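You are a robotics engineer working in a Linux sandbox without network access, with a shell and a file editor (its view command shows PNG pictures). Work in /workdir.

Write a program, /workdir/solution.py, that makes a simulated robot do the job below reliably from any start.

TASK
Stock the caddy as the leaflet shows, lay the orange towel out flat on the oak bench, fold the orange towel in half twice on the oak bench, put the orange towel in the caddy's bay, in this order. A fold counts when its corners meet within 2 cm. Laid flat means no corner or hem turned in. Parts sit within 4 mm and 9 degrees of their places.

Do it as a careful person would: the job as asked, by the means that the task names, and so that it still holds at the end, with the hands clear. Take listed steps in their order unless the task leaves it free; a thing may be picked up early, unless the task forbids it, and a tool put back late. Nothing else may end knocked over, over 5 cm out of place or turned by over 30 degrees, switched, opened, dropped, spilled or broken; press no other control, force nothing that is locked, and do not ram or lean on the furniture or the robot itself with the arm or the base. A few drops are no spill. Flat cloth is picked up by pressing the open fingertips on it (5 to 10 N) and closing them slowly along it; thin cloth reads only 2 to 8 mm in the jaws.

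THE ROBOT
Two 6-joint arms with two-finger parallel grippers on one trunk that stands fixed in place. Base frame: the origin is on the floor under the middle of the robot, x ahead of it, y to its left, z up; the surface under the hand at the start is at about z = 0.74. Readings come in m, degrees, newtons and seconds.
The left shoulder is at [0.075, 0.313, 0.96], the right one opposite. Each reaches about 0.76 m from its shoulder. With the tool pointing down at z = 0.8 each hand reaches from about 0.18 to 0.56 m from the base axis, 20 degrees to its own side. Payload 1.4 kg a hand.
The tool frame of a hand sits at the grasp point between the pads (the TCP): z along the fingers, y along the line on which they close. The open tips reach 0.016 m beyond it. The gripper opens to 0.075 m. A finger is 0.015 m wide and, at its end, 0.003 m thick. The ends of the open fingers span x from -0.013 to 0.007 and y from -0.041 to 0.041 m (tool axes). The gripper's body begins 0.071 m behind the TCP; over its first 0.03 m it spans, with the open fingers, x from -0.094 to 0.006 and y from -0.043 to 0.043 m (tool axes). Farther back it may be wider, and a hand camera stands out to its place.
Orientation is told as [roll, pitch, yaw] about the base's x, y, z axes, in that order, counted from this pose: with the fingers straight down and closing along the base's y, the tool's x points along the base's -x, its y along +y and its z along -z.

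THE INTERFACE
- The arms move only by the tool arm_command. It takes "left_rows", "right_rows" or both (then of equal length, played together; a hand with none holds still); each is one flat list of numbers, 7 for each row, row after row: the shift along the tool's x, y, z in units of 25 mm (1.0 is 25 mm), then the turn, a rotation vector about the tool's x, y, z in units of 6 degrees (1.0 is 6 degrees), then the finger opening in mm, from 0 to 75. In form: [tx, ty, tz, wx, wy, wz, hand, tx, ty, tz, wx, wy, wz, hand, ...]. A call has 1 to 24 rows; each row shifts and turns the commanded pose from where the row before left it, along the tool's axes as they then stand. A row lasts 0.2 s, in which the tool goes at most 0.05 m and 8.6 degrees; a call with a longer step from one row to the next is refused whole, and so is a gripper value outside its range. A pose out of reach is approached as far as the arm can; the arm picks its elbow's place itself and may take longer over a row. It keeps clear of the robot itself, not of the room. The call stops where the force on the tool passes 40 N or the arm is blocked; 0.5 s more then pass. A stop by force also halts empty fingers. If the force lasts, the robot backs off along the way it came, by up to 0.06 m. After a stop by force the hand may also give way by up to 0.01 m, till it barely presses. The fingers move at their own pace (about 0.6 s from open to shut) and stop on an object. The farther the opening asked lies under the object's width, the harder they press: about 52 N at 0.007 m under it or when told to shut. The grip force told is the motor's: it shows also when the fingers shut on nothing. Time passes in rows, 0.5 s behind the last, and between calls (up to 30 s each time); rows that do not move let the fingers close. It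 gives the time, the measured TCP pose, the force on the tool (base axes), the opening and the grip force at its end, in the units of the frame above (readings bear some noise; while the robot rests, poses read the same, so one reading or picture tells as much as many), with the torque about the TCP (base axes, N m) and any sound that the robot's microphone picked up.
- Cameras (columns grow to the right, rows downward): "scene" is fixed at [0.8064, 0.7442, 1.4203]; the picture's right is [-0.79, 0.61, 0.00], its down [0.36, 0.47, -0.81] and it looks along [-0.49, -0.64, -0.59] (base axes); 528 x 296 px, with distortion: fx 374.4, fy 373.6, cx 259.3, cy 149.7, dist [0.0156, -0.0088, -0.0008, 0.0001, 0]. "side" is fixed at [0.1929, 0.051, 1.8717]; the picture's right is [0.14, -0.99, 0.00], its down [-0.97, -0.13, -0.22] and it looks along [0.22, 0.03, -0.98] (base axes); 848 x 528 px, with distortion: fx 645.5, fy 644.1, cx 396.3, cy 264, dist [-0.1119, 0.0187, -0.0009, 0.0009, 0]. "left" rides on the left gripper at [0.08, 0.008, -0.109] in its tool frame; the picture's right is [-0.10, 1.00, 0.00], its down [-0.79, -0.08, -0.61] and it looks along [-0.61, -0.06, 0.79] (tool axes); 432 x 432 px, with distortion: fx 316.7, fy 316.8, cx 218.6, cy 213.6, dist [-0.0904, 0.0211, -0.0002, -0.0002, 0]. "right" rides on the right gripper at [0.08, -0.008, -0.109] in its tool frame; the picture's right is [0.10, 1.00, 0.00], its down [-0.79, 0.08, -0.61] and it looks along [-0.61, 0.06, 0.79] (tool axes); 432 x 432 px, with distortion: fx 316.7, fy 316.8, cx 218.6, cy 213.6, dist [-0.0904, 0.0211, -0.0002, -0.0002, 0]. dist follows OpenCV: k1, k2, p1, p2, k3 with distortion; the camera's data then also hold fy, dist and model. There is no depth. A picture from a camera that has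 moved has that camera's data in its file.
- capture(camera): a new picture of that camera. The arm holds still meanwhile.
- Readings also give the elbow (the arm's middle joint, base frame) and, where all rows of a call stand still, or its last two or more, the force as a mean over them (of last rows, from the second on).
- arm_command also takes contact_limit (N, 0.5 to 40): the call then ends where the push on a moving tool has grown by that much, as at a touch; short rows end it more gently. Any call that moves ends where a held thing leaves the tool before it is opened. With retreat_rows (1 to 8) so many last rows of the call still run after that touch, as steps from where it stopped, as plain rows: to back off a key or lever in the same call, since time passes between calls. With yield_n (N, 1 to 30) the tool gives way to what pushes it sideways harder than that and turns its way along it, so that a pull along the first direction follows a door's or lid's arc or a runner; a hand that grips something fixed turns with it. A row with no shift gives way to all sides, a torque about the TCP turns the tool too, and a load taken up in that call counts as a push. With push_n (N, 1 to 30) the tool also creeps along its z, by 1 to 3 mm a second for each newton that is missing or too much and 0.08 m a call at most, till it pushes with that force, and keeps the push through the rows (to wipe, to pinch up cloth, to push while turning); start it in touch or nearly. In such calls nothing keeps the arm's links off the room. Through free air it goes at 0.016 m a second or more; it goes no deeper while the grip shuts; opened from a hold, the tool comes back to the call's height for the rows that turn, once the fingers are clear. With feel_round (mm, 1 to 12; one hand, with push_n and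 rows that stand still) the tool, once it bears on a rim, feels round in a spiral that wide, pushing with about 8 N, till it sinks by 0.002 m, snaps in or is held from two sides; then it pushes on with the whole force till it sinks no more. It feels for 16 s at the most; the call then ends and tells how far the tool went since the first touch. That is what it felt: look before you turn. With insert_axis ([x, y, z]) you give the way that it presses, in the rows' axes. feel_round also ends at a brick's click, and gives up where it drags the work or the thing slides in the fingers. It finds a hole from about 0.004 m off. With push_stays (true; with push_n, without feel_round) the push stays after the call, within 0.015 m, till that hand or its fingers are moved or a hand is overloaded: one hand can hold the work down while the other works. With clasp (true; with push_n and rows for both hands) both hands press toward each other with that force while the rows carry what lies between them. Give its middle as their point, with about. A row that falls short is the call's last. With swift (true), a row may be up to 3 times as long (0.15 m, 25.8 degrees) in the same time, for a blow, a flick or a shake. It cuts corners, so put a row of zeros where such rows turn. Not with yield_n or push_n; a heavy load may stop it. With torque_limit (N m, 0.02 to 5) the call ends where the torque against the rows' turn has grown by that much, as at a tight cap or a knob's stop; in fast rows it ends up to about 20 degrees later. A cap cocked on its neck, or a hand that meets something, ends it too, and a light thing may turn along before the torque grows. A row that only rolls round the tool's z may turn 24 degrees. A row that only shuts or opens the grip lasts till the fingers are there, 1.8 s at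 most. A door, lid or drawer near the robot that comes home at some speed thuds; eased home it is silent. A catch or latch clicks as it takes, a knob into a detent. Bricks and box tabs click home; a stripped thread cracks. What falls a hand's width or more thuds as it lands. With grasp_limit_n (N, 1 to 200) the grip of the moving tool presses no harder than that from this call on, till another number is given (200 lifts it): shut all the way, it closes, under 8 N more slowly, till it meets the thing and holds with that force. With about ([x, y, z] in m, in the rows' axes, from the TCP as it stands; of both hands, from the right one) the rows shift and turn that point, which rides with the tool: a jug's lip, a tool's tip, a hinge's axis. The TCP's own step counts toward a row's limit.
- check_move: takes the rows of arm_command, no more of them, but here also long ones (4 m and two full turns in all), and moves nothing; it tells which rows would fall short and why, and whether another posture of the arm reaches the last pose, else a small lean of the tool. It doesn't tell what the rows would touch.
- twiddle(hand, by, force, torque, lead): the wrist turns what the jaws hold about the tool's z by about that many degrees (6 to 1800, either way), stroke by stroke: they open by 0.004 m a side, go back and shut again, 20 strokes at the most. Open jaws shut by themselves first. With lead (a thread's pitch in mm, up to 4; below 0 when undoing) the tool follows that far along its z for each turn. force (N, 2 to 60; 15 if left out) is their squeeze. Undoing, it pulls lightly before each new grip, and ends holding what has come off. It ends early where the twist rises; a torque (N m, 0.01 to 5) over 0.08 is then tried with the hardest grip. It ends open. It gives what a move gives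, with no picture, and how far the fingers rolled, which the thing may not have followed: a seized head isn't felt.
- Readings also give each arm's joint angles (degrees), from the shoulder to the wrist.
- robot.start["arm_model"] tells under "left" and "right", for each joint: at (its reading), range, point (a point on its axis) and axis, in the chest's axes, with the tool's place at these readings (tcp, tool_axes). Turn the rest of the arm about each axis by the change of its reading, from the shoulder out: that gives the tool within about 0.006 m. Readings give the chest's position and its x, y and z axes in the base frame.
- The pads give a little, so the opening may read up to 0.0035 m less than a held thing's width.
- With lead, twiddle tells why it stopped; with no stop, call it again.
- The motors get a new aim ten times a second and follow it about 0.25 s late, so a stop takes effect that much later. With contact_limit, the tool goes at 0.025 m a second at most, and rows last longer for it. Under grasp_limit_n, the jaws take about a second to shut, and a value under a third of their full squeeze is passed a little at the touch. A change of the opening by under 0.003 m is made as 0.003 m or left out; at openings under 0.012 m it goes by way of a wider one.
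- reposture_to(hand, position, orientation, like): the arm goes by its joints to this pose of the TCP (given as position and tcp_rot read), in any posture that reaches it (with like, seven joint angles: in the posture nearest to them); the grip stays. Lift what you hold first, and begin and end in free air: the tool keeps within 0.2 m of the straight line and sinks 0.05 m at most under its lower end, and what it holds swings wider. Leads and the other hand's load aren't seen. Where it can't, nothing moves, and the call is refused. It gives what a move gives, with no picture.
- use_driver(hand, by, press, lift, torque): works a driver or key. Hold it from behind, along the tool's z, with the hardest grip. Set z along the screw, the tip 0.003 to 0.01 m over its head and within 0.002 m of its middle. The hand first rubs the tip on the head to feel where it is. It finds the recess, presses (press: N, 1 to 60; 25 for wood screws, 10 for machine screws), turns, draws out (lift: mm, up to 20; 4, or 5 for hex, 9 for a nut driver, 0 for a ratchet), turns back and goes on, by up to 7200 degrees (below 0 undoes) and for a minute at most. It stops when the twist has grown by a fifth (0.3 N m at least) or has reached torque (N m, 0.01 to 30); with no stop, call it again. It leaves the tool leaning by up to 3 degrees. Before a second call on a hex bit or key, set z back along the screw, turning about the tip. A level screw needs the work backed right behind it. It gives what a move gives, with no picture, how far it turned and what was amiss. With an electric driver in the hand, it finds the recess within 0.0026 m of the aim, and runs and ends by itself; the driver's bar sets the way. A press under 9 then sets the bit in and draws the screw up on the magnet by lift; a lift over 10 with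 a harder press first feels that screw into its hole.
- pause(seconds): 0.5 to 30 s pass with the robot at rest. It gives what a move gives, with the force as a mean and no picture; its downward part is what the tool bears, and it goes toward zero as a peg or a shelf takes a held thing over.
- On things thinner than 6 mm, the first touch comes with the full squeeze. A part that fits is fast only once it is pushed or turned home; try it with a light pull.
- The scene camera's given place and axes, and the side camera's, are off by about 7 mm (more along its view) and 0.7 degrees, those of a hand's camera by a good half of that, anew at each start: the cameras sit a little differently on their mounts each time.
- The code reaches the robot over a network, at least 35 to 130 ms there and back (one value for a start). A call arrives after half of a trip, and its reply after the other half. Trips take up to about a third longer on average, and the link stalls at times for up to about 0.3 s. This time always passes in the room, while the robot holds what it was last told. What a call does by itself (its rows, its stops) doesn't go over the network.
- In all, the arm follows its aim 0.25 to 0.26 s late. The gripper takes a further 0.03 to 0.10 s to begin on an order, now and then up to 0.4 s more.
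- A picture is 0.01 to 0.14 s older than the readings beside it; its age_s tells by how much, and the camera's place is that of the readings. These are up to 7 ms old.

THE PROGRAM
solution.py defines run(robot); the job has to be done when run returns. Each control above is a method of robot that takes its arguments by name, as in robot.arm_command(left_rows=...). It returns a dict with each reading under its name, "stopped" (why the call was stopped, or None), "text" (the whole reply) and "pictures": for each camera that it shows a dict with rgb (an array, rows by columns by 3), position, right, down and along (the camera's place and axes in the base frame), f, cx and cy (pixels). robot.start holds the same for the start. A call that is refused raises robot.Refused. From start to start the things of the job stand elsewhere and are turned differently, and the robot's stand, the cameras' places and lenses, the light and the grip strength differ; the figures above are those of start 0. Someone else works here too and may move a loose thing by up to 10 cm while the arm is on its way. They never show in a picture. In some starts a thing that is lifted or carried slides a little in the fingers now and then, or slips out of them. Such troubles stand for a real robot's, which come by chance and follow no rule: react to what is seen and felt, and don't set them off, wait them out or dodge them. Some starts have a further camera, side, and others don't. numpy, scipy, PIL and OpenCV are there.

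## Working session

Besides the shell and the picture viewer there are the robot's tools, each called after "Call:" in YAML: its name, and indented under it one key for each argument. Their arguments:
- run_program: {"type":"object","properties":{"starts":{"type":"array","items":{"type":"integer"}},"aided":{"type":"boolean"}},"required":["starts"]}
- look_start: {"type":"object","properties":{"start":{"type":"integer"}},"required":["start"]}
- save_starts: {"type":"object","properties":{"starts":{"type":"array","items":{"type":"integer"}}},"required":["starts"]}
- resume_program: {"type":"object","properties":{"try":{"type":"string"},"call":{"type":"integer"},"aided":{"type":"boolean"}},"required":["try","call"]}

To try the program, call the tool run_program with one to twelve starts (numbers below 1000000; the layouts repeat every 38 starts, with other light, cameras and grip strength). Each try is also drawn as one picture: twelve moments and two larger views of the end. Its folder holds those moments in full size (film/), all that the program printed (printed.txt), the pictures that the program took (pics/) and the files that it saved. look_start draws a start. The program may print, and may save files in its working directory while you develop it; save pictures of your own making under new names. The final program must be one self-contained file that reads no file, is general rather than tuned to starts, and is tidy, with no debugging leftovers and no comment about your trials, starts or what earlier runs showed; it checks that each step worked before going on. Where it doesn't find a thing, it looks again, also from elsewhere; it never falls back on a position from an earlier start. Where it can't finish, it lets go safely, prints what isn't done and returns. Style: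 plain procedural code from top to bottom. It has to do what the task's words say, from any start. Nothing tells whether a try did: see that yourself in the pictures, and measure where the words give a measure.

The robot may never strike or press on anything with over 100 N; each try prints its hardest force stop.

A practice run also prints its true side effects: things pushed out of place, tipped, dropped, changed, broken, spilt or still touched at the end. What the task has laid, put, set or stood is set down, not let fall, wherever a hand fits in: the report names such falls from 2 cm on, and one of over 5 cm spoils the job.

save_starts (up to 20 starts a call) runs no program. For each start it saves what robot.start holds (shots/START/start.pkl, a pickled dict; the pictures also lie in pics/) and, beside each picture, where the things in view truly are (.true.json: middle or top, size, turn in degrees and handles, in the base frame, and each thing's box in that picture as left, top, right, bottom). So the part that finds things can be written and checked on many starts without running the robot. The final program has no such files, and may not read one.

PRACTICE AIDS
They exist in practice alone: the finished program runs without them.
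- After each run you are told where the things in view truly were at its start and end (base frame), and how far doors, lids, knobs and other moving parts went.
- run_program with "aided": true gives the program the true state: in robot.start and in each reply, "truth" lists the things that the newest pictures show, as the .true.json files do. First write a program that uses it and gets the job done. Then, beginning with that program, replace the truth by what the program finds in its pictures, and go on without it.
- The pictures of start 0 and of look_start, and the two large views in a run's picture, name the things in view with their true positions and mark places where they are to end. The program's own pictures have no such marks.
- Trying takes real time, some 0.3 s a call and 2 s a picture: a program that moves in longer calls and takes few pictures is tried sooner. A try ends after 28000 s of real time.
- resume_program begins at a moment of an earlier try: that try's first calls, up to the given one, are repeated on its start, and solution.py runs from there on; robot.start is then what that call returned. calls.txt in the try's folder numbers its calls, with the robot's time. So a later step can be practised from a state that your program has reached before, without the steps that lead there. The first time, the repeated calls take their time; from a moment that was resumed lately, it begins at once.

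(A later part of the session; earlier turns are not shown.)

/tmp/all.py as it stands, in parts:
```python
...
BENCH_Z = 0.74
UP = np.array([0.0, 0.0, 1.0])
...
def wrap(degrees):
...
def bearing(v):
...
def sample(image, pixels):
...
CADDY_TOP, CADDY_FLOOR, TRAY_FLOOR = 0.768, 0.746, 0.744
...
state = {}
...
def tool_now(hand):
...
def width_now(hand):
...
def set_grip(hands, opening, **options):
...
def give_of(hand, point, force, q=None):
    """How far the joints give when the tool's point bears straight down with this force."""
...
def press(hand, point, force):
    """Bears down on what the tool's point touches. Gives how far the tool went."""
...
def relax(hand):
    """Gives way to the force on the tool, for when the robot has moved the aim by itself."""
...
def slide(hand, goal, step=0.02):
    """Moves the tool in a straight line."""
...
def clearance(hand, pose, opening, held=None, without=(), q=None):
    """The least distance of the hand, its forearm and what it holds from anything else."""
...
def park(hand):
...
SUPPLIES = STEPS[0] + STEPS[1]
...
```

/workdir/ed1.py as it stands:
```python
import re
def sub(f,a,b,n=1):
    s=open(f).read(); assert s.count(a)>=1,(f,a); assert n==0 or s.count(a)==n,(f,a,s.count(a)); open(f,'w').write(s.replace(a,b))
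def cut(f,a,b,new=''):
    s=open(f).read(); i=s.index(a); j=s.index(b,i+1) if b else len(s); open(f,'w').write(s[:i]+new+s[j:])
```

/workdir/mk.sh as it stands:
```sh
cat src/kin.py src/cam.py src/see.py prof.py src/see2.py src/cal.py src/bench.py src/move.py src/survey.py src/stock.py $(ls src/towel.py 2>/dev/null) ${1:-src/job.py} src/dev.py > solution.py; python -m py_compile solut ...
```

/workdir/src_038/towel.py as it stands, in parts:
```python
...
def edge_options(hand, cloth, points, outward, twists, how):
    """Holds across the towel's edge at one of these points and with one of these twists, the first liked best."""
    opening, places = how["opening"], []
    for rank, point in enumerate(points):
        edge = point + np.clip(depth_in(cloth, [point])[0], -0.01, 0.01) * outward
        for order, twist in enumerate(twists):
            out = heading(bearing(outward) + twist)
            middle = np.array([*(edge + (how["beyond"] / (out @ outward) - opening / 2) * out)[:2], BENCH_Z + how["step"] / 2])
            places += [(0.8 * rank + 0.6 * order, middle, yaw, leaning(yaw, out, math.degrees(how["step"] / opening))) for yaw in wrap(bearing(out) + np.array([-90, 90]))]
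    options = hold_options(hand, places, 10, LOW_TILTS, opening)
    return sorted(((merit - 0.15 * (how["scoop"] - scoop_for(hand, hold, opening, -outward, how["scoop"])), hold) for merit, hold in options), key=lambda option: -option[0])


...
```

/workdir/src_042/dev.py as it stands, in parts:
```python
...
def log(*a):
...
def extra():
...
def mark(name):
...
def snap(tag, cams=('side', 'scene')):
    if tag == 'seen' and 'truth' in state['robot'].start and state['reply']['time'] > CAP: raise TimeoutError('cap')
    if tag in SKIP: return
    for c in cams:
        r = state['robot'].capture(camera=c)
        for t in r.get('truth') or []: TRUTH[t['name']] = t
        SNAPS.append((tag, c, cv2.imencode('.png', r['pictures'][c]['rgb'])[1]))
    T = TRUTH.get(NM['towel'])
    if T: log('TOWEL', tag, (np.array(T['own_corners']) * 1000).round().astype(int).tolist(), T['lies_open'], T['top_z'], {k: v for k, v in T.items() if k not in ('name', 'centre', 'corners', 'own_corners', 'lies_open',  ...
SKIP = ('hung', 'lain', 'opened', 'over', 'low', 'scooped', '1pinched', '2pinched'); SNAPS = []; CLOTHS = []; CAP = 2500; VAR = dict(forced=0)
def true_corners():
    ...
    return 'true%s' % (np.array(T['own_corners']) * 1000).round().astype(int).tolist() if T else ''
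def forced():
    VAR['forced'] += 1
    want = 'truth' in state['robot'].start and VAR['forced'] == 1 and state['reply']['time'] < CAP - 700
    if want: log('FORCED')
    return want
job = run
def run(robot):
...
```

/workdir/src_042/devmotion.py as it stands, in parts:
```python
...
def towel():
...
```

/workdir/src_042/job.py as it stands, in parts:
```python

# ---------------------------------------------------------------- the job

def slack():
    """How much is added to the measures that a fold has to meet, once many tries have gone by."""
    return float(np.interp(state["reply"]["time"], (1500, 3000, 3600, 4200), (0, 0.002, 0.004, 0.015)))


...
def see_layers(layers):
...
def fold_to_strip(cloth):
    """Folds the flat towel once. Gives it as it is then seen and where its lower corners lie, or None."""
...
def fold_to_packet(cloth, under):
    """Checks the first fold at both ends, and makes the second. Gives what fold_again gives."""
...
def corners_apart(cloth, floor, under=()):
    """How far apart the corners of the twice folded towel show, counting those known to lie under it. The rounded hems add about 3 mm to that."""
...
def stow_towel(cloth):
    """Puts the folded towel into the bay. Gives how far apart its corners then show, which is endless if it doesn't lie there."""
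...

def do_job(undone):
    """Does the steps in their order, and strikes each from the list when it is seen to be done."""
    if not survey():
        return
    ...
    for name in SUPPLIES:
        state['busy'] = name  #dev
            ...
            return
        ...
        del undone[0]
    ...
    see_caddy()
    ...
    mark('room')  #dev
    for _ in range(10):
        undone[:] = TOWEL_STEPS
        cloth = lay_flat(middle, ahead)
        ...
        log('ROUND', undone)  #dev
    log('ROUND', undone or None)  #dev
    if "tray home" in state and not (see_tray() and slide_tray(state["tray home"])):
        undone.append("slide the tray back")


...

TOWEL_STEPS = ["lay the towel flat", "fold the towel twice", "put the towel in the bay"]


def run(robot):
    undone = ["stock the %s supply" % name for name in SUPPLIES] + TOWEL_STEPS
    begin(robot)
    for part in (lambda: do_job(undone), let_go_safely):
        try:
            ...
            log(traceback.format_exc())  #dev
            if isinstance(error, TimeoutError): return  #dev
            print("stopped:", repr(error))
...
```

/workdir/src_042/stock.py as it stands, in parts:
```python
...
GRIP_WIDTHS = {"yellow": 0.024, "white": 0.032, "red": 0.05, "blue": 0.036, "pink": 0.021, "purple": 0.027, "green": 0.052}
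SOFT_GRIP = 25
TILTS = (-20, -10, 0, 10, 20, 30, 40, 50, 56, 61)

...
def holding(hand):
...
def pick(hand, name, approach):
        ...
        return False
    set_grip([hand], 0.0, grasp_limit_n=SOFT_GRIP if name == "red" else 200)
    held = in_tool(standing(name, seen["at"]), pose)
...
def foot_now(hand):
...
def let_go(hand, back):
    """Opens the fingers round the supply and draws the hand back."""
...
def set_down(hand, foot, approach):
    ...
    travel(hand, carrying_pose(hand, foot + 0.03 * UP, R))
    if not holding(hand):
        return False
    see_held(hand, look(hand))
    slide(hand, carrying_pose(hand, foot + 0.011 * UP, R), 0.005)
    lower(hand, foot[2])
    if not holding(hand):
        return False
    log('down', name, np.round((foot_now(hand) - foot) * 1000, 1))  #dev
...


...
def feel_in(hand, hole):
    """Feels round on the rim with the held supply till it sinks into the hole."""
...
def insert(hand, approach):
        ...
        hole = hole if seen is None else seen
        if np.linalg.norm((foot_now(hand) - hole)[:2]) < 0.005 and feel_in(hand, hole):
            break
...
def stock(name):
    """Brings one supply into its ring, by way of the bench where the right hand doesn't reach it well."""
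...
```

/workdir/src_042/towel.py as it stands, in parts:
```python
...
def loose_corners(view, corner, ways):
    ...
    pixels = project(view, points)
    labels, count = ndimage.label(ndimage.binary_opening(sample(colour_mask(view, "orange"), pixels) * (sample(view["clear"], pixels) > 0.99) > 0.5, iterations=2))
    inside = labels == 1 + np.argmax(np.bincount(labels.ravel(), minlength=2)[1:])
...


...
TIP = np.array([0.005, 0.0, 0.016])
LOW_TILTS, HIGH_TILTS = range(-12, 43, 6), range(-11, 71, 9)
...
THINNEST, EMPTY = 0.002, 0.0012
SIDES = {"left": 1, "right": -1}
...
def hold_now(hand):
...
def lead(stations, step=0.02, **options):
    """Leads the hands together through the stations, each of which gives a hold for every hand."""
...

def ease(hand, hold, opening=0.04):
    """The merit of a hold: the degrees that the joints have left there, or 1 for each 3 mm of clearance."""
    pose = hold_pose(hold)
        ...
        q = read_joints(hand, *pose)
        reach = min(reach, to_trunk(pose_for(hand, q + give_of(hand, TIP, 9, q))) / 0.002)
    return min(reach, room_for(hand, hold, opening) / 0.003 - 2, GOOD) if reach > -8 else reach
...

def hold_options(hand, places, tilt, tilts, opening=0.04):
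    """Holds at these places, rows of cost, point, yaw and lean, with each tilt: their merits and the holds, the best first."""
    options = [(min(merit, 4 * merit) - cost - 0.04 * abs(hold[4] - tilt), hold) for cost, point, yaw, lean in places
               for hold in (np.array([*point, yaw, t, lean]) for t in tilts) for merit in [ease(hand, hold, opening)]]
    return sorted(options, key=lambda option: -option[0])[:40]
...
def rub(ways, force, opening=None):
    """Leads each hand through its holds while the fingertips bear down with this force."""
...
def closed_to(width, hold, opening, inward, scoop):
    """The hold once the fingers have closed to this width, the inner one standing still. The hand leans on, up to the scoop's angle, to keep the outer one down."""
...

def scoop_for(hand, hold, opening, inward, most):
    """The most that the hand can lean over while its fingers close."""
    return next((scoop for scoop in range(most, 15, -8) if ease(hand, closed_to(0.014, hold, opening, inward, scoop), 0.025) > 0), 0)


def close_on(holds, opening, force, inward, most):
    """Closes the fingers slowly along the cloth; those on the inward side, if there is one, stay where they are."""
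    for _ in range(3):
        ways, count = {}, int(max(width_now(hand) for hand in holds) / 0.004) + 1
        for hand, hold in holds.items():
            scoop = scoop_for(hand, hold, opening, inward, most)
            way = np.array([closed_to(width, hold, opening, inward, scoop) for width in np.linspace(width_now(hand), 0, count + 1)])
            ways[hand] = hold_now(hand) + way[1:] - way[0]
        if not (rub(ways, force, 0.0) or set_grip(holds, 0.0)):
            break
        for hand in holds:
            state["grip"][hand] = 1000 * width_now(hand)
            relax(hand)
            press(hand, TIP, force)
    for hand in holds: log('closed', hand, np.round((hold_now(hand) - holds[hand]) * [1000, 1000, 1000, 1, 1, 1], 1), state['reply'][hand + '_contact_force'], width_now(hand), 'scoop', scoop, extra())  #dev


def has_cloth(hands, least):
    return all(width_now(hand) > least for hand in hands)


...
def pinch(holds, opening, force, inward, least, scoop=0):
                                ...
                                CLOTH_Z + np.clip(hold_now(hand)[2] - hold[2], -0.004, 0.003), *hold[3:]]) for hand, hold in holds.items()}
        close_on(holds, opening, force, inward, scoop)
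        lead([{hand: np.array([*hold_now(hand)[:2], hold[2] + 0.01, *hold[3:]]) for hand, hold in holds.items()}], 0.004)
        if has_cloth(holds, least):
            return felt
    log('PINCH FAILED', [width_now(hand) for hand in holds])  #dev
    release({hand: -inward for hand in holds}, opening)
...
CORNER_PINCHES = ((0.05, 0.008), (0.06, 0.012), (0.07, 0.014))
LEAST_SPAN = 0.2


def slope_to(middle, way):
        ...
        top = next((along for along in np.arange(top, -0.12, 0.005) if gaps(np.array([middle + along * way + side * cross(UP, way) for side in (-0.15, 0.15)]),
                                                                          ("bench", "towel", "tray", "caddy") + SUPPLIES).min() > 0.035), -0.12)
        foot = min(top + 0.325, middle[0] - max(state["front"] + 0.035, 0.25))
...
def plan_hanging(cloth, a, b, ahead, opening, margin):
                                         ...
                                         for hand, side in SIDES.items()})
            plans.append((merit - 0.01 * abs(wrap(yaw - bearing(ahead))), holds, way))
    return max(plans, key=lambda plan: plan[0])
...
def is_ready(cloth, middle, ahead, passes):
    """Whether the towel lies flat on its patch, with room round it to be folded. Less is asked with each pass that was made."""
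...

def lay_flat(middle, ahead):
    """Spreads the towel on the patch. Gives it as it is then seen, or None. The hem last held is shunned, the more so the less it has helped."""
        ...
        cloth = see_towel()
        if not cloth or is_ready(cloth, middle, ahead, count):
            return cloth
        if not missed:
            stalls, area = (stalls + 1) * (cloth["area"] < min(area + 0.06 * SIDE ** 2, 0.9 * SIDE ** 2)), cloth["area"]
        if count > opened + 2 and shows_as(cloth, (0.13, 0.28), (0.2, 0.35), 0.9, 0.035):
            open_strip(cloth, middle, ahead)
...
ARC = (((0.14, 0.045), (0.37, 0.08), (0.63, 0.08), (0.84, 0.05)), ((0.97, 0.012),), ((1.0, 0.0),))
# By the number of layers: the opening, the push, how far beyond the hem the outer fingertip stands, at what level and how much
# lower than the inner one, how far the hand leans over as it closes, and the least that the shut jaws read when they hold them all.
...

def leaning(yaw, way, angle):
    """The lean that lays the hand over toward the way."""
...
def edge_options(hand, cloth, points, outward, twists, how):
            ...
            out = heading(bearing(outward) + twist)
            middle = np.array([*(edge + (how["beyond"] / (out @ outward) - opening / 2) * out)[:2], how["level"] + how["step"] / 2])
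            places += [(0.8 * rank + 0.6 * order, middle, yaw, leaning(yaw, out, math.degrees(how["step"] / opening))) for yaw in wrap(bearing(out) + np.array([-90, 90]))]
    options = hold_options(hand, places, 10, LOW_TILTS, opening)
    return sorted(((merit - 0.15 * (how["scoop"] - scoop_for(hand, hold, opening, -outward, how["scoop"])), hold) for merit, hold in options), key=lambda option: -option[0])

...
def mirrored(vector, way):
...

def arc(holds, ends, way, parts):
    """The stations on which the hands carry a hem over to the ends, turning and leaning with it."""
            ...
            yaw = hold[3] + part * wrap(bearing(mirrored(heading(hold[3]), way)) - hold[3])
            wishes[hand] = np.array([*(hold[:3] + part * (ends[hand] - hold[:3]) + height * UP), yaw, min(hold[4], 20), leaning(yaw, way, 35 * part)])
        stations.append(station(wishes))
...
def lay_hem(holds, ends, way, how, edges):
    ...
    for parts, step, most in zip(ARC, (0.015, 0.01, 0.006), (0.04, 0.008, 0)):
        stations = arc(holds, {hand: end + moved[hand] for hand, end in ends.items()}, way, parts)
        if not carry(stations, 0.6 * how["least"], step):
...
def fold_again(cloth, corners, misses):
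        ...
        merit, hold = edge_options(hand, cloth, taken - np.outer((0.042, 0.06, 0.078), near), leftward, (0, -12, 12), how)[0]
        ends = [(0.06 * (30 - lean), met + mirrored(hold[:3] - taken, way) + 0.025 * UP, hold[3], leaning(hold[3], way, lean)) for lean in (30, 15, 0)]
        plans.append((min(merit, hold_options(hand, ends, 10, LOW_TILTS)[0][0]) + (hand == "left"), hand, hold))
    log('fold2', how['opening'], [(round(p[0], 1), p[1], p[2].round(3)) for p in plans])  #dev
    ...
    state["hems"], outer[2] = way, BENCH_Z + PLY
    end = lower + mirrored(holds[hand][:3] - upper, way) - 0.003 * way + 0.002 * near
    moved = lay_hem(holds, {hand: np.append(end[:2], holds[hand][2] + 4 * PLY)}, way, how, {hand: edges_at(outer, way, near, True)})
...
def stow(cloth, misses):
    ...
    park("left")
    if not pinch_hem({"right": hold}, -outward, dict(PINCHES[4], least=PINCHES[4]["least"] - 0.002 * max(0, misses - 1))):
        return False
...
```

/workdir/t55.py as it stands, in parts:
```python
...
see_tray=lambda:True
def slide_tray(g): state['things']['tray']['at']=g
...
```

```bash
cd /workdir; cat > e5.py <<'E'
exec(open('ed1.py').read())
T='src/towel.py'; J='src/job.py'; S='src/stock.py'; D='src/dev.py'
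# push-aware trunk check
sub(T,'''def ease(hand, hold, opening=0.04):
    """The merit of a hold: the degrees that the joints have left there, or 1 for each 3 mm of clearance."""''','''def ease(hand, hold, opening=0.04, push=7):
    """The merit of a hold: the degrees that the joints have left there, or 1 for each 3 mm of clearance, also when it is pressed down."""''')
sub(T,'give_of(hand, TIP, 9, q))) / 0.002)','give_of(hand, TIP, push + 2, q))) / 0.002)')
sub(T,'def hold_options(hand, places, tilt, tilts, opening=0.04):','def hold_options(hand, places, tilt, tilts, opening=0.04, push=7):')
sub(T,'for merit in [ease(hand, hold, opening)]]','for merit in [ease(hand, hold, opening, push)]]')
sub(T,'def scoop_for(hand, hold, opening, inward, most):','def scoop_for(hand, hold, opening, push, inward, most):')
sub(T,'closed_to(0.014, hold, opening, inward, scoop), 0.025) > 0), 0)','closed_to(0.014, hold, opening, inward, scoop), 0.025, push) > 0), 0)')
sub(T,'options = hold_options(hand, places, 10, LOW_TILTS, opening)\n','options = hold_options(hand, places, 10, LOW_TILTS, opening, how["push"])\n')
sub(T,'scoop_for(hand, hold, opening, -outward, how["scoop"])','scoop_for(hand, hold, opening, how["push"], -outward, how["scoop"])')
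cut(T,'def close_on(','def has_cloth(','''def close_on(holds, opening, force, inward, most):
    """Closes the fingers slowly along the cloth; those on the inward side, if there is one, stay where they are. False if they don't get shut."""
    for part in (1.0, 1.0, 0.8, 0.6):
        ways, count = {}, int(max(width_now(hand) for hand in holds) / 0.004) + 1
        for hand, hold in holds.items():
            scoop = scoop_for(hand, hold, opening, force, inward, most * (part > 0.9))
            way = np.array([closed_to(width, hold, opening, inward, scoop) for width in np.linspace(width_now(hand), 0, count + 1)])
            ways[hand] = hold_now(hand) + way[1:] - way[0]
        if not (rub(ways, part * force, 0.0) or set_grip(holds, 0.0)):
            for hand in holds: log('closed', hand, np.round((hold_now(hand) - holds[hand]) * [1000, 1000, 1000, 1, 1, 1], 1), state['reply'][hand + '_contact_force'], width_now(hand), 'scoop', scoop, part, extra())  #dev
            return True
        for hand in holds:
            state["grip"][hand] = 1000 * width_now(hand)
            relax(hand)
            press(hand, TIP, part * force)
    log('NOT SHUT')  #dev
    return False


''')
sub(T,'''        close_on(holds, opening, force, inward, scoop)
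        lead([{hand: np.array([*hold_now(hand)[:2], hold[2] + 0.01, *hold[3:]]) for hand, hold in holds.items()}], 0.004)
        if has_cloth(holds, least):
            return felt
''','''        if close_on(holds, opening, force, inward, scoop):
            lead([{hand: np.array([*hold_now(hand)[:2], hold[2] + 0.01, *hold[3:]]) for hand, hold in holds.items()}], 0.004)
            if has_cloth(holds, least):
                return felt
''')
# pinch table, lean of the second fold
cut(T,'# By the number of layers: the opening','def leaning(','''# By the number of layers: the opening, the push, how far beyond the hem the outer fingertip stands and how much lower than the inner one,
# how far the hand leans over as it closes and as it lays the hem down, and the least that the shut jaws read when they hold all the layers.
PINCHES = {1: {"opening": 0.048, "push": 7, "beyond": 0.005, "step": 0.0035, "scoop": 0, "lean": 35, "least": THINNEST},
           2: {"opening": 0.054, "push": 12, "beyond": 0.006, "step": 0.0075, "scoop": 0, "lean": 12, "least": 0.0035},
           4: {"opening": 0.074, "push": 11, "beyond": 0.008, "step": 0.013, "scoop": 32, "lean": 0, "least": 0.0116}}


''')
sub(T,'how["level"] + how["step"] / 2','BENCH_Z + how["step"] / 2')
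sub(T,'def arc(holds, ends, way, parts):','def arc(holds, ends, way, lean, parts):')
sub(T,'leaning(yaw, way, 35 * part)','leaning(yaw, way, lean * part)')
sub(T,'for hand, end in ends.items()}, way, parts)','for hand, end in ends.items()}, way, how["lean"], parts)')
sub(T,'''ends = [(0.06 * (30 - lean), met + mirrored(hold[:3] - taken, way) + 0.025 * UP, hold[3], leaning(hold[3], way, lean)) for lean in (30, 15, 0)]''',
      '''ends = [(cost, met + mirrored(hold[:3] - taken, way) + 0.025 * UP, hold[3], leaning(hold[3], way, lean)) for cost, lean in ((0, how["lean"]), (1, 0))]''')
sub(T,'+ (hand == "left"), hand, hold))','+ 2 * (hand == "left"), hand, hold))')
sub(T,' - 0.003 * way + 0.002 * near',' - 0.003 * way')
sub(T,'least=PINCHES[4]["least"] - 0.002 * max(0, misses - 1))','least=PINCHES[4]["least"] - 0.0004 * misses)')
# laying
sub(T,'+ SUPPLIES).min() > 0.035), -0.12)','+ SUPPLIES).min() > 0.015), -0.12)')
sub(T,'''            plans.append((merit - 0.01 * abs(wrap(yaw - bearing(ahead))), holds, way))''','''            across = max(-side * holds[hand][1] for hand, side in SIDES.items())
            plans.append((merit - 0.01 * abs(wrap(yaw - bearing(ahead))) - 100 * max(0.0, across - 0.18), holds, way))''')
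sub(T,'''        if not cloth or is_ready(cloth, middle, ahead, count):
            return cloth
''','''        if not cloth or is_ready(cloth, middle, ahead, count):
            return cloth
        if not time_left():
            break
''')
sub(T,'''def lay_flat(middle, ahead):''','''def time_left():
    """The part of the time allowed that is left."""
    return max(0.0, 1 - state["reply"]["time"] / TIME_ALLOWED)


def lay_flat(middle, ahead):''')
sub(T,'LEAST_SPAN = 0.2\n','LEAST_SPAN = 0.2\nTIME_ALLOWED = 7500\n')
sub(T,'labels, count = ndimage.label(ndimage.binary_opening(sample(colour','labels, _ = ndimage.label(ndimage.binary_opening(sample(colour')
# stocking
sub(S,'if np.linalg.norm((foot_now(hand) - hole)[:2]) < 0.005 and feel_in(hand, hole):','if name != SOFT and np.linalg.norm((foot_now(hand) - hole)[:2]) < 0.005 and feel_in(hand, hole):')
sub(S,'SOFT_GRIP = 25\n','SOFT, SOFT_GRIP = "red", 25\n')
sub(S,'SOFT_GRIP if name == "red" else 200','SOFT_GRIP if name == SOFT else 200')
sub(S,'''    if not holding(hand):
        return False
    let_go(hand, back)
    state["stocked"].append(name)''','''    if not holding(hand):
        return False
    if foot_now(hand)[2] > CADDY_FLOOR + 0.008:
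        slide(hand, (tool_now(hand)[0] + 0.04 * UP, tool_now(hand)[1]), 0.006)
        return False
    let_go(hand, back)
    state["stocked"].append(name)''')
# job
sub(J,'''once many tries have gone by."""
    return float(np.interp(state["reply"]["time"], (1500, 3000, 3600, 4200), (0, 0.002, 0.004, 0.015)))''','''once the time is running out."""
    return float(np.interp(time_left(), (0, 0.12, 0.4), (0.012, 0.002, 0)))''')
cut(J,'    for _ in range(10):\n        undone[:] = TOWEL_STEPS','    log(\'ROUND\', undone or None)','''    for _ in range(20):
        undone[:] = TOWEL_STEPS
        if do_towel(middle, ahead, undone) or not time_left():
            break
        log('ROUND', undone)  #dev
''')
sub(J,'def do_job(undone):','''def do_towel(middle, ahead, undone):
    """Lays the towel flat, folds it and stows it. False if it has to be begun anew."""
    cloth = lay_flat(middle, ahead)
    mark('laid')  #dev
    if not cloth:
        return False
    del undone[0]
    strip = fold_to_strip(cloth)
    under = strip and fold_to_packet(*strip)
    cloth = under and see_layers(4)
    if not cloth or corners_apart(cloth, BENCH_Z, under) > 0.02 + slack():
        return False
    del undone[0]
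    off = stow_towel(cloth)
    if off < math.inf:
        undone[:] = ["keep the towel's corners within 2 cm"] if off > 0.0235 else []
    return off < 0.0235 + slack()


def do_job(undone):''')
cut(D,'def forced():','job = run')
sub(D,'CAP = 2500; VAR = dict(forced=0)','CAP = 1850')
E
python e5.py && sh mk.sh && python chk.py; grep -nE "\] \* \(|\) \* \(.*[<>]" src/{kin,cam,see,see2,cal,bench,move,survey,stock,towel,job}.py | grep -v "#dev" | cut -c1-200
```

```text
undefined []
unused []
joints_for undef [] unused [] shadows ['z', 'side']
pose_for undef [] unused [] shadows ['z', 'x', 'direction', 'y', 'side']
project undef [] unused [] shadows ['x', 'y']
on_level undef [] unused [] shadows ['z']
profile_of undef [] unused [] shadows ['r']
radius_at undef [] unused [] shadows ['z', 'r']
supply_edges undef [] unused [] shadows ['front', 'above', 'add', 'z', 'spread', 'side', 'r']
ring_edges undef [] unused [] shadows ['x', 'y', 'side']
measure_edges undef [] unused [] shadows ['spot']
fit_thing undef [] unused [] shadows ['freedom']
fill_of undef [] unused [] shadows ['z', 'r']
find_standing undef [] unused [] shadows ['z', 'slack', 'spot', 'r']
find_caddy undef [] unused [] shadows ['x', 'y', 'slack']
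finger_points undef [] unused [] shadows ['z', 'x', 'side', 'y']
find_fingertips undef [] unused [] shadows ['side']
arm_constraints undef [] unused [] shadows ['side']
calibrate undef [] unused [] shadows ['add', 'x', 'y']
best_place undef [] unused [] shadows ['xs']
rim_points undef [] unused [] shadows ['z']
find_leaflet undef [] unused [] shadows ['x', 'face']
find_left_end undef [] unused [] shadows ['front']
play undef [] unused [] shadows ['x']
gripper_balls undef [] unused [] shadows ['z', 'x', 'y', 'side']
supply_balls undef [] unused [] shadows ['r']
gap_to_supply undef [] unused [] shadows ['r']
gaps undef [] unused [] shadows ['z', 'x', 'y', 'in_bay', 'face']
arm_balls undef [] unused [] shadows ['r']
to_trunk undef [] unused [] shadows ['z', 'x']
raised undef [] unused [] shadows ['z']
travel undef [] unused [] shadows ['z']
park undef [] unused [] shadows ['side']
spot undef [] unused [] shadows ['slack']
look_over undef [] unused [] shadows ['z', 'x', 'y', 'side']
note_heap undef [] unused [] shadows ['x', 'y']
open_for undef [] unused [] shadows ['r']
feel_in undef [] unused [] shadows ['x']
look_for undef [] unused [] shadows ['z', 'x', 'y', 'side']
cloth_map undef [] unused [] shadows ['z', 'run']
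see_towel undef [] unused [] shadows ['z']
best_of undef [] unused [] shadows ['merits']
put_down undef [] unused [] shadows ['x', 'y']
best_patch undef [] unused [] shadows ['y', 'merits', 'side']
make_room undef [] unused [] shadows ['y']
slope_to undef [] unused [] shadows ['side']
plan_hanging undef [] unused [] shadows ['side']
hang_and_lay undef [] unused [] shadows ['pair', 'side']
corner_pairs undef [] unused [] shadows ['pair', 'side']
far_holds undef [] unused [] shadows ['side']
fold_again undef [] unused [] shadows ['lower']
ramp_into_bay undef [] unused [] shadows ['merits']
fold_to_packet undef [] unused [] shadows ['lower']
snap undef [] unused [] shadows ['r']
run undef [] unused [None] shadows []
src/cam.py:22:    u = K[0, 0] * (x * gain + 2 * p1 * x * y + p2 * (r2 + 2 * x * x)) + K[0, 2]
src/cam.py:23:    v = K[1, 1] * (y * gain + p1 * (r2 + 2 * y * y) + 2 * p2 * x * y) + K[1, 2]
src/see2.py:49:        return rise[band] * (away * np.cos(angle) - r[band]) - spread[band] * (eye_own[2] - z[band]) > 0
src/see2.py:53:            c = (r[band] + spread[band] * (eye_own[2] - z[band]) / rise[band]) / away
src/see2.py:221:                agree = np.array([(e, f) for e, f in seen if abs(b + (e - a) * (d - b) / (c - a) - f) < 0.012])
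src/move.py:42:                    state["refused"][hand] += [tool_now(hand)] * (not was_refused(hand, tool_now(hand)))
src/move.py:293:    points = np.vstack([p + balls[:, :3] @ R.T, wrist + np.linspace(0, 0.8, 5)[:, None] * (elbow - wrist)])
src/stock.py:238:        aside = np.clip(off * [1, 1, 0], -0.003, 0.003) * (off[2] < 0.001 and owed < 0.003)
src/stock.py:241:        owed = max(0.0, 0.9 * owed + step + went[2]) * (off[2] > -0.006)
src/towel.py:167:    labels, _ = ndimage.label(ndimage.binary_opening(sample(colour_mask(view, "orange"), pixels) * (sample(view["clear"], pixels) > 0.99) > 0.5, iterations=2))
src/towel.py:630:    return sorted(((fault + np.linalg.norm(shunned) * (cross(unit(b - a), UP) @ unit(shunned) > 0.7), a, b) for fault, a, b in pairs), key=lambda pair: pair[0])
src/towel.py:701:            stalls, area = (stalls + 1) * (cloth["area"] < min(area + 0.06 * SIDE ** 2, 0.9 * SIDE ** 2)), cloth["area"]
src/job.py:47:        corners = {hand: seen + [under[hand]] * (not misses) for hand, seen in corners.items()}
```

```bash
cd /workdir; cat > e6.py <<'E'
exec(open('ed1.py').read())
J='src/job.py'
sub(J,'''    if "tray home" in state and not (see_tray() and slide_tray(state["tray home"])):
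        undone.append("slide the tray back")
''','')
sub(J,'''TOWEL_STEPS = ["lay the towel flat", "fold the towel twice", "put the towel in the bay"]


def run(robot):''','''def return_tray(undone):
    """Slides the tray back if it was moved aside."""
    if "tray home" in state:
        undone.append("slide the tray back")
        see_tray()
        if slide_tray(state["tray home"]):
            undone.pop()
        park("left")


def run(robot):''')
sub(J,'''# ---------------------------------------------------------------- the job

''','''# ---------------------------------------------------------------- the job

TOWEL_STEPS = ["lay the towel flat", "fold the towel twice", "put the towel in the bay"]


''')
sub(J,'(lambda: do_job(undone), let_go_safely)','(lambda: do_job(undone), let_go_safely, lambda: return_tray(undone))')
sub(J,"if isinstance(error, TimeoutError): return  #dev","if isinstance(error, TimeoutError): state['capped'] = True  #dev")
E
python e6.py && sh mk.sh && python chk.py | head -2; cat t55.py; (timeout 250 python t55.py 6 11 28 9 > v/d1.txt 2>&1 &  timeout 250 python t55.py 14 35 37 21 > v/d2.txt 2>&1; wait); grep -hE "Error|Trace|stow|fold2|==|shove" v/d1.txt v/d2.txt | cut -c1-260
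```

```text
undefined []
unused []
exec(open('t38.py').read().split('\nif __name__')[0])
exec(open('src/job.py').read())
import pickle
SL=[];OUT=[];VAR=dict(stroke=0.03,trims=0)
def snap(*a): pass
def mark(n): pass
def extra(): return ''
def keep(*a): pass
def log(*a):
    if a[0]=='station':
        if 'stow' in OUT[-1] and a[2]['r'][2]>.95: OUT.append(' stow:%d,%d,%d'%(a[2]['r'][2]*1000,*a[2]['r'][3:5]))
        SL.append(a[1])
        if a[1]<-2 and os.environ.get('V'): print('   ',OUT[-1],*a[1:])
    if a[0]=='far' and a[1]<0 and os.environ.get('V'): print('   ',a)
    if a[0] in('far',): OUT.append(' f1 %d'%round(a[1]))
    if a[0]=='fold2': OUT.append(' f2 '+'/'.join('%d'%round(p[0]) for p in a[2]))
    if a[0]=='stow': OUT.append(' stow %d yaw%d t%d/%d way%d'%(round(a[1]),a[2][3],a[2][4],a[4][4],bearing(a[3]))+str([int(t) for t in a[5]]))
    if a[0]=='trim': OUT.append(' trim '+'/'.join('%d'%round(p[0]) for p in a[-1]))
    if a[0]=='closed' and a[6]: OUT.append(' sc%d'%a[6])
    if a[0]=='straddle': OUT.append(' straddle %d t%d'%(a[1],a[2][4]))
    if a[0]=='open strip': OUT.append(' os %d'%a[1])
    if a[0]=='unfold': OUT.append(' uf '+'/'.join('%d'%round(p[0]) for p in a[1]))
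    if a[0]=='shove': OUT.append(' SHOVE'+a[1][0])
    if a[0]=='travel' and state['held']['right']: OUT.append(' lift%d'%(a[2]*100))
    if a[0]=='travel' and a[3]<-0.004: OUT.append(' TR%s%d'%(a[1],a[3]*1000))
    if a[0] in('IN THE WAY','PUT DOWN','PINCH FAILED','draw out'): OUT.append(' '+a[0])
def true_corners(): return ''
def fake(middle,ahead,half):
    span=np.arange(-0.32,0.32,FINE); P=np.stack(np.broadcast_arrays(middle[0]+span[:,None],middle[1]+span[None,:],CLOTH_Z),-1)
    m=((np.abs((P-middle)@ahead)<half[0]+.002)&(np.abs((P-middle)@cross(UP,ahead))<half[1]+.002)).astype(np.float32)
    g=globals(); old={k:g[k] for k in('project','sample','colour_mask','dark_lines')}
    g.update(project=lambda *a:0,sample=lambda im,p:im,colour_mask=lambda *a:m,dark_lines=lambda v:m*0)
    c=cloth_map([{'clear':m*0+1}],middle); g.update(old); return c
class Robot:
    def __init__(s):
        s.pose={h:(np.array([.29,SIDES[h]*.39,.97]),tool_axes(0)) for h in OTHER}; s.w={h:.075 for h in OTHER}; s.t=0; s.shut=.004; s.calls=0
    def reply(s):
        r={'stopped':None,'time':s.t,'text':''}
        for h,(p,R) in s.pose.items():
            p=p+max(0,.7415-true_pose(h,joints_for(h,p,R))[0][2]+.016)*UP
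            r.update({h+'_position':p,h+'_tcp_rot':Rotation.from_matrix(R@TOOL_DOWN.T).as_euler('xyz',degrees=True),h+'_grip_width':s.w[h],h+'_contact_force':[0,0,0]})
        return r
    def arm_command(s,grasp_limit_n=None,**k):
        assert len({len(v) for v in k.values()})==1
        for name,rows in k.items():
            h=name[:-5]; rows=np.reshape(rows,(-1,7)); assert len(rows)<=24 and np.isfinite(rows).all()
            for r in rows:
                assert np.linalg.norm(r[:3])<=2 and np.linalg.norm(r[3:6])*6<=8.6 and 0<=r[6]<=75,r
                p,R=s.pose[h]; s.pose[h]=p+R@r[:3]*.025,R@rot(np.radians(r[3:6]*6)); s.w[h]=max(s.shut,r[6]/1000)
        s.t+=len(rows)*.2+.7; s.calls+=1; return s.reply()
LAG=LAG*0
look=lambda h:None
edge_shift=lambda *a:0
see_tray=lambda:True
def slide_tray(g): state['things']['tray']['at']=g
def layout(): return S
def part(name):
    for h in OTHER: park(h)
    OUT.append('%s/%d'%(name,round(min(SL))) if SL else name); SL.clear()
for S in map(int,sys.argv[1:]):
    setup(S); state['refused']={h:[] for h in OTHER}; t0=time.time(); del state['things']['towel']; OUT.clear()
    R=state['robot']=Robot(); state.update(reply=R.reply(),refused={h:[] for h in OTHER},loose={h:np.zeros(6) for h in OTHER},way={h:np.zeros(6) for h in OTHER},held={h:None for h in OTHER},grip={h:75. for h in OTHER}); state['aim']={h:read_pose(h) for h in OTHER}
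    middle,ahead=make_room()
    OUT.append('%2d f%.2f (%.3f %5.2f %3d) r%d%s'%(S,state['front'],*middle[:2],bearing(ahead),1000*gaps(patch_points(middle,ahead),('bench','towel','leaflet')).min(),'T'*('tray home' in state)))
    c=fake(middle,ahead,(.155,.155)); note_towel(middle,ahead)
    for held in (0*ahead,6*ahead)*(not os.environ.get('Q')):
        holds,way=plan_laying(c,15,held,[],ahead,.05,.008); hang_and_lay(pinch(holds,.05,8,np.zeros(3),THINNEST),way,middle,ahead,.05); part(' lay%d'%bearing(way))
    OUT.append(' %d'%(1000*(slope_to(middle,-ahead)[0]-slope_to(middle,-ahead)[-1])[0]))
    if not os.environ.get('Q'): fold_once(c,0); part('')
    left=cross(UP,ahead)
    c=fake(middle-.0775*ahead,ahead,(.0775,.155)); R.shut=.008
    note_towel(c['middle'],ahead,(.0775,.155))
    for h,w in (('right',-90),('left',180)):
        k,ways=corner_of(c,heading(w)); OUT.append(' lk%d'%(lookout(h,k-.008*ways.sum(0),0,-22,.21) is not None))
    cs={h:[corner_of(c,heading(w))[0]+.011*UP]*4 for h,w in (('right',-90),('left',180))}
    under=fold_again(c,cs,0); part('')
    c=fake(middle-.0775*ahead-.0775*cross(UP,ahead),ahead,(.0775,.0775)); note_towel(c['middle'],ahead,(.0775,.0775))
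    k,ways=corner_of(c,state['hems']); OUT.append(' lk%d'%(lookout('right',k-.008*ways.sum(0),0,-22,.21) is not None))
    R.shut=.016
    m=hem_options(c)[0][0][0]; OUT.append(' hem%.0f'%m)
    if m<2: shove(c); c=fake(c['middle']+[0,.09,0],ahead,(.0775,.0775))
    stow(c,0); part('')
    c=fake(bay_middle(),state['hems'],(.0775,.0775)); R.shut=.008
    k,ways=corner_of(c,state['hems']); OUT.append(' lk%d'%(lookout('right',k-.008*ways.sum(0),0,-22,.21) is not None))
    if os.environ.get('X'):
        R.shut=.004; open_strip(fake(middle-.0775*ahead,ahead,(.0775,.155)),middle,ahead); part(' open')
        draw_out(fake(bay_middle(),state['hems'],(.0775,.0775)),45,middle,.05,.008); part('')
    if S%4==0 and not os.environ.get('Q'):
        draw_out(c,45,middle,.05,.008); part(''); put_down(['left','right'])
    print(''.join(OUT),'%.0fs'%(time.time()-t0),flush=True)
 6 f0.17 (0.390  0.16   0) r48T lay0/-9 lay-180/5 290 f1 -1/3 lk1 lk1 f2 8/-93/6 lk1 hem6 stow 12 yaw0 t12/12 way-114[12, 12, 12, 12, 12, 12] sc32/5 lk1 13s
11 f0.17 (0.390  0.08   0) r48T lay0/0 lay-180/4 320 f1 2/4 lk1 lk1 f2 7/-68/6 lk1 hem4 stow 8 yaw0 t-6/-6 way175[-6, -6, -6, -6, -6, -6] sc32/4 lk1 12s
28 f0.17 (0.425  0.05   0) r46T lay0/5 lay-180/5 324 f1 6/6 lk1 lk1 f2 8/-2/5 lk1 hem6 stow 11 yaw0 t12/12 way-167[12, 12, 12, 12, 12, 12] sc32/6 lk1 draw out/4 PUT DOWN 12s
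 9 f0.32 (0.490  0.05   0) r46T lay0/6 lay-180/4 324 f1 4/5 lk1 lk1 f2 7/4/6 lk1 hem6 stow 9 yaw0 t30/30 way-91[30, 30, 30, 30, 30, 30] sc32/4 lk1 11s
14 f0.22 (0.425  0.07   0) r51T lay0/3 lay-180/5 324 f1 4/4 lk1 lk1 f2 8/-4/5 lk1 hem5 stow 10 yaw0 t6/6 way-19[6, 6, 6, 6, 6, 6] sc32/5 lk1 12s
35 f0.27 (0.466  0.19 -12) r36T lay-12/2 lay168/3 317 f1 -1/2 lk1 lk1 f2 8/-93/6 lk1 hem6 stow 8 yaw-12 t42/42 way-4[42, 42, 42, 42, 42, 42] sc32/4 lk1 13s
37 f0.32 (0.490  0.05   0) r48T lay0/6 lay-180/4 324 f1 4/5 lk1 lk1 f2 7/4/6 lk1 hem6 stow 9 yaw0 t30/30 way-73[30, 30, 30, 30, 30, 30] sc32/-5 lk1 10s
21 f0.22 (0.425  0.05   0) r46T lay0/4 lay-180/5 324 f1 5/6 lk1 lk1 f2 8/-2/5 lk1 hem6 stow 12 yaw0 t12/12 way-81[12, 12, 12, 12, 12, 12] sc32/6 lk1 10s
```

```bash
cd /workdir; python - <<'E'
exec(open('ed1.py').read())
sub('src/dev.py',"state['reply']['time'] > CAP: raise","state['reply']['time'] > CAP and 'lay_flat' in [f.name for f in traceback.extract_stack()]: raise")
sub('src/dev.py','CAP = 1850','CAP = 1650')
E
sh mk.sh; python chk.py | head -2; rm -rf src_043; cp -r src src_043; sed -n '/^def slack/,$p' src/job.py | grep -v "#dev" | sed -n '55,140p'
```

```text
undefined []
unused []


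def stow_towel(cloth):
    """Puts the folded towel into the bay. Gives how far apart its corners then show, which is endless if it doesn't lie there."""
    for attempt in range(6):
        see_caddy()
        if not attempt and hem_options(cloth)[0][0][0] < 2:
            shove(cloth)
        elif stow(cloth, attempt):
            cloth = see_stowed()
            return corners_apart(cloth, CADDY_FLOOR) if cloth and in_bay(cloth) else math.inf
        cloth = see_layers(4)
        if corners_apart(cloth, BENCH_Z) > 0.022 + slack():
            break
    return math.inf


def do_towel(middle, ahead, undone):
    """Lays the towel flat, folds it and stows it. False if it has to be begun anew."""
    cloth = lay_flat(middle, ahead)
    if not cloth:
        return False
    del undone[0]
    strip = fold_to_strip(cloth)
    under = strip and fold_to_packet(*strip)
    cloth = under and see_layers(4)
    if not cloth or corners_apart(cloth, BENCH_Z, under) > 0.02 + slack():
        return False
    del undone[0]
    off = stow_towel(cloth)
    if off < math.inf:
        undone[:] = ["keep the towel's corners within 2 cm"] if off > 0.0235 else []
    return off < 0.0235 + slack()


def do_job(undone):
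    """Does the steps in their order, and strikes each from the list when it is seen to be done."""
    if not survey():
        return
    for name in SUPPLIES:
        if not (stock(name) or not any(holding(hand) for hand in OTHER) and stock(name)):
            return
        del undone[0]
    set_grip(OTHER, 0.075, grasp_limit_n=200)
    see_caddy()
    middle, ahead = make_room()
    for _ in range(20):
        undone[:] = TOWEL_STEPS
        if do_towel(middle, ahead, undone) or not time_left():
            break


def let_go_safely():
    """Sets down what the hands still hold, and takes them away."""
    for hand in OTHER:
        if holding(hand):
            put_aside(hand)
        if holding(hand):
            lower(hand, level_at(foot_now(hand)))
            let_go(hand, UP)
    pinching = [hand for hand in OTHER if not state["held"][hand] and state["grip"][hand] == 0]
    if pinching:
        put_down(pinching)
    for hand in OTHER:
        park(hand)


def return_tray(undone):
    """Slides the tray back if it was moved aside."""
    if "tray home" in state:
        undone.append("slide the tray back")
        see_tray()
        if slide_tray(state["tray home"]):
            undone.pop()
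        park("left")


def run(robot):
    undone = ["stock the %s supply" % name for name in SUPPLIES] + TOWEL_STEPS
    begin(robot)
    for part in (lambda: do_job(undone), let_go_safely, lambda: return_tray(undone)):
        try:
            part()
        except Exception as error:
            print("stopped:", repr(error))
    print("not done: " + ", ".join(undone) if undone else "done")
```

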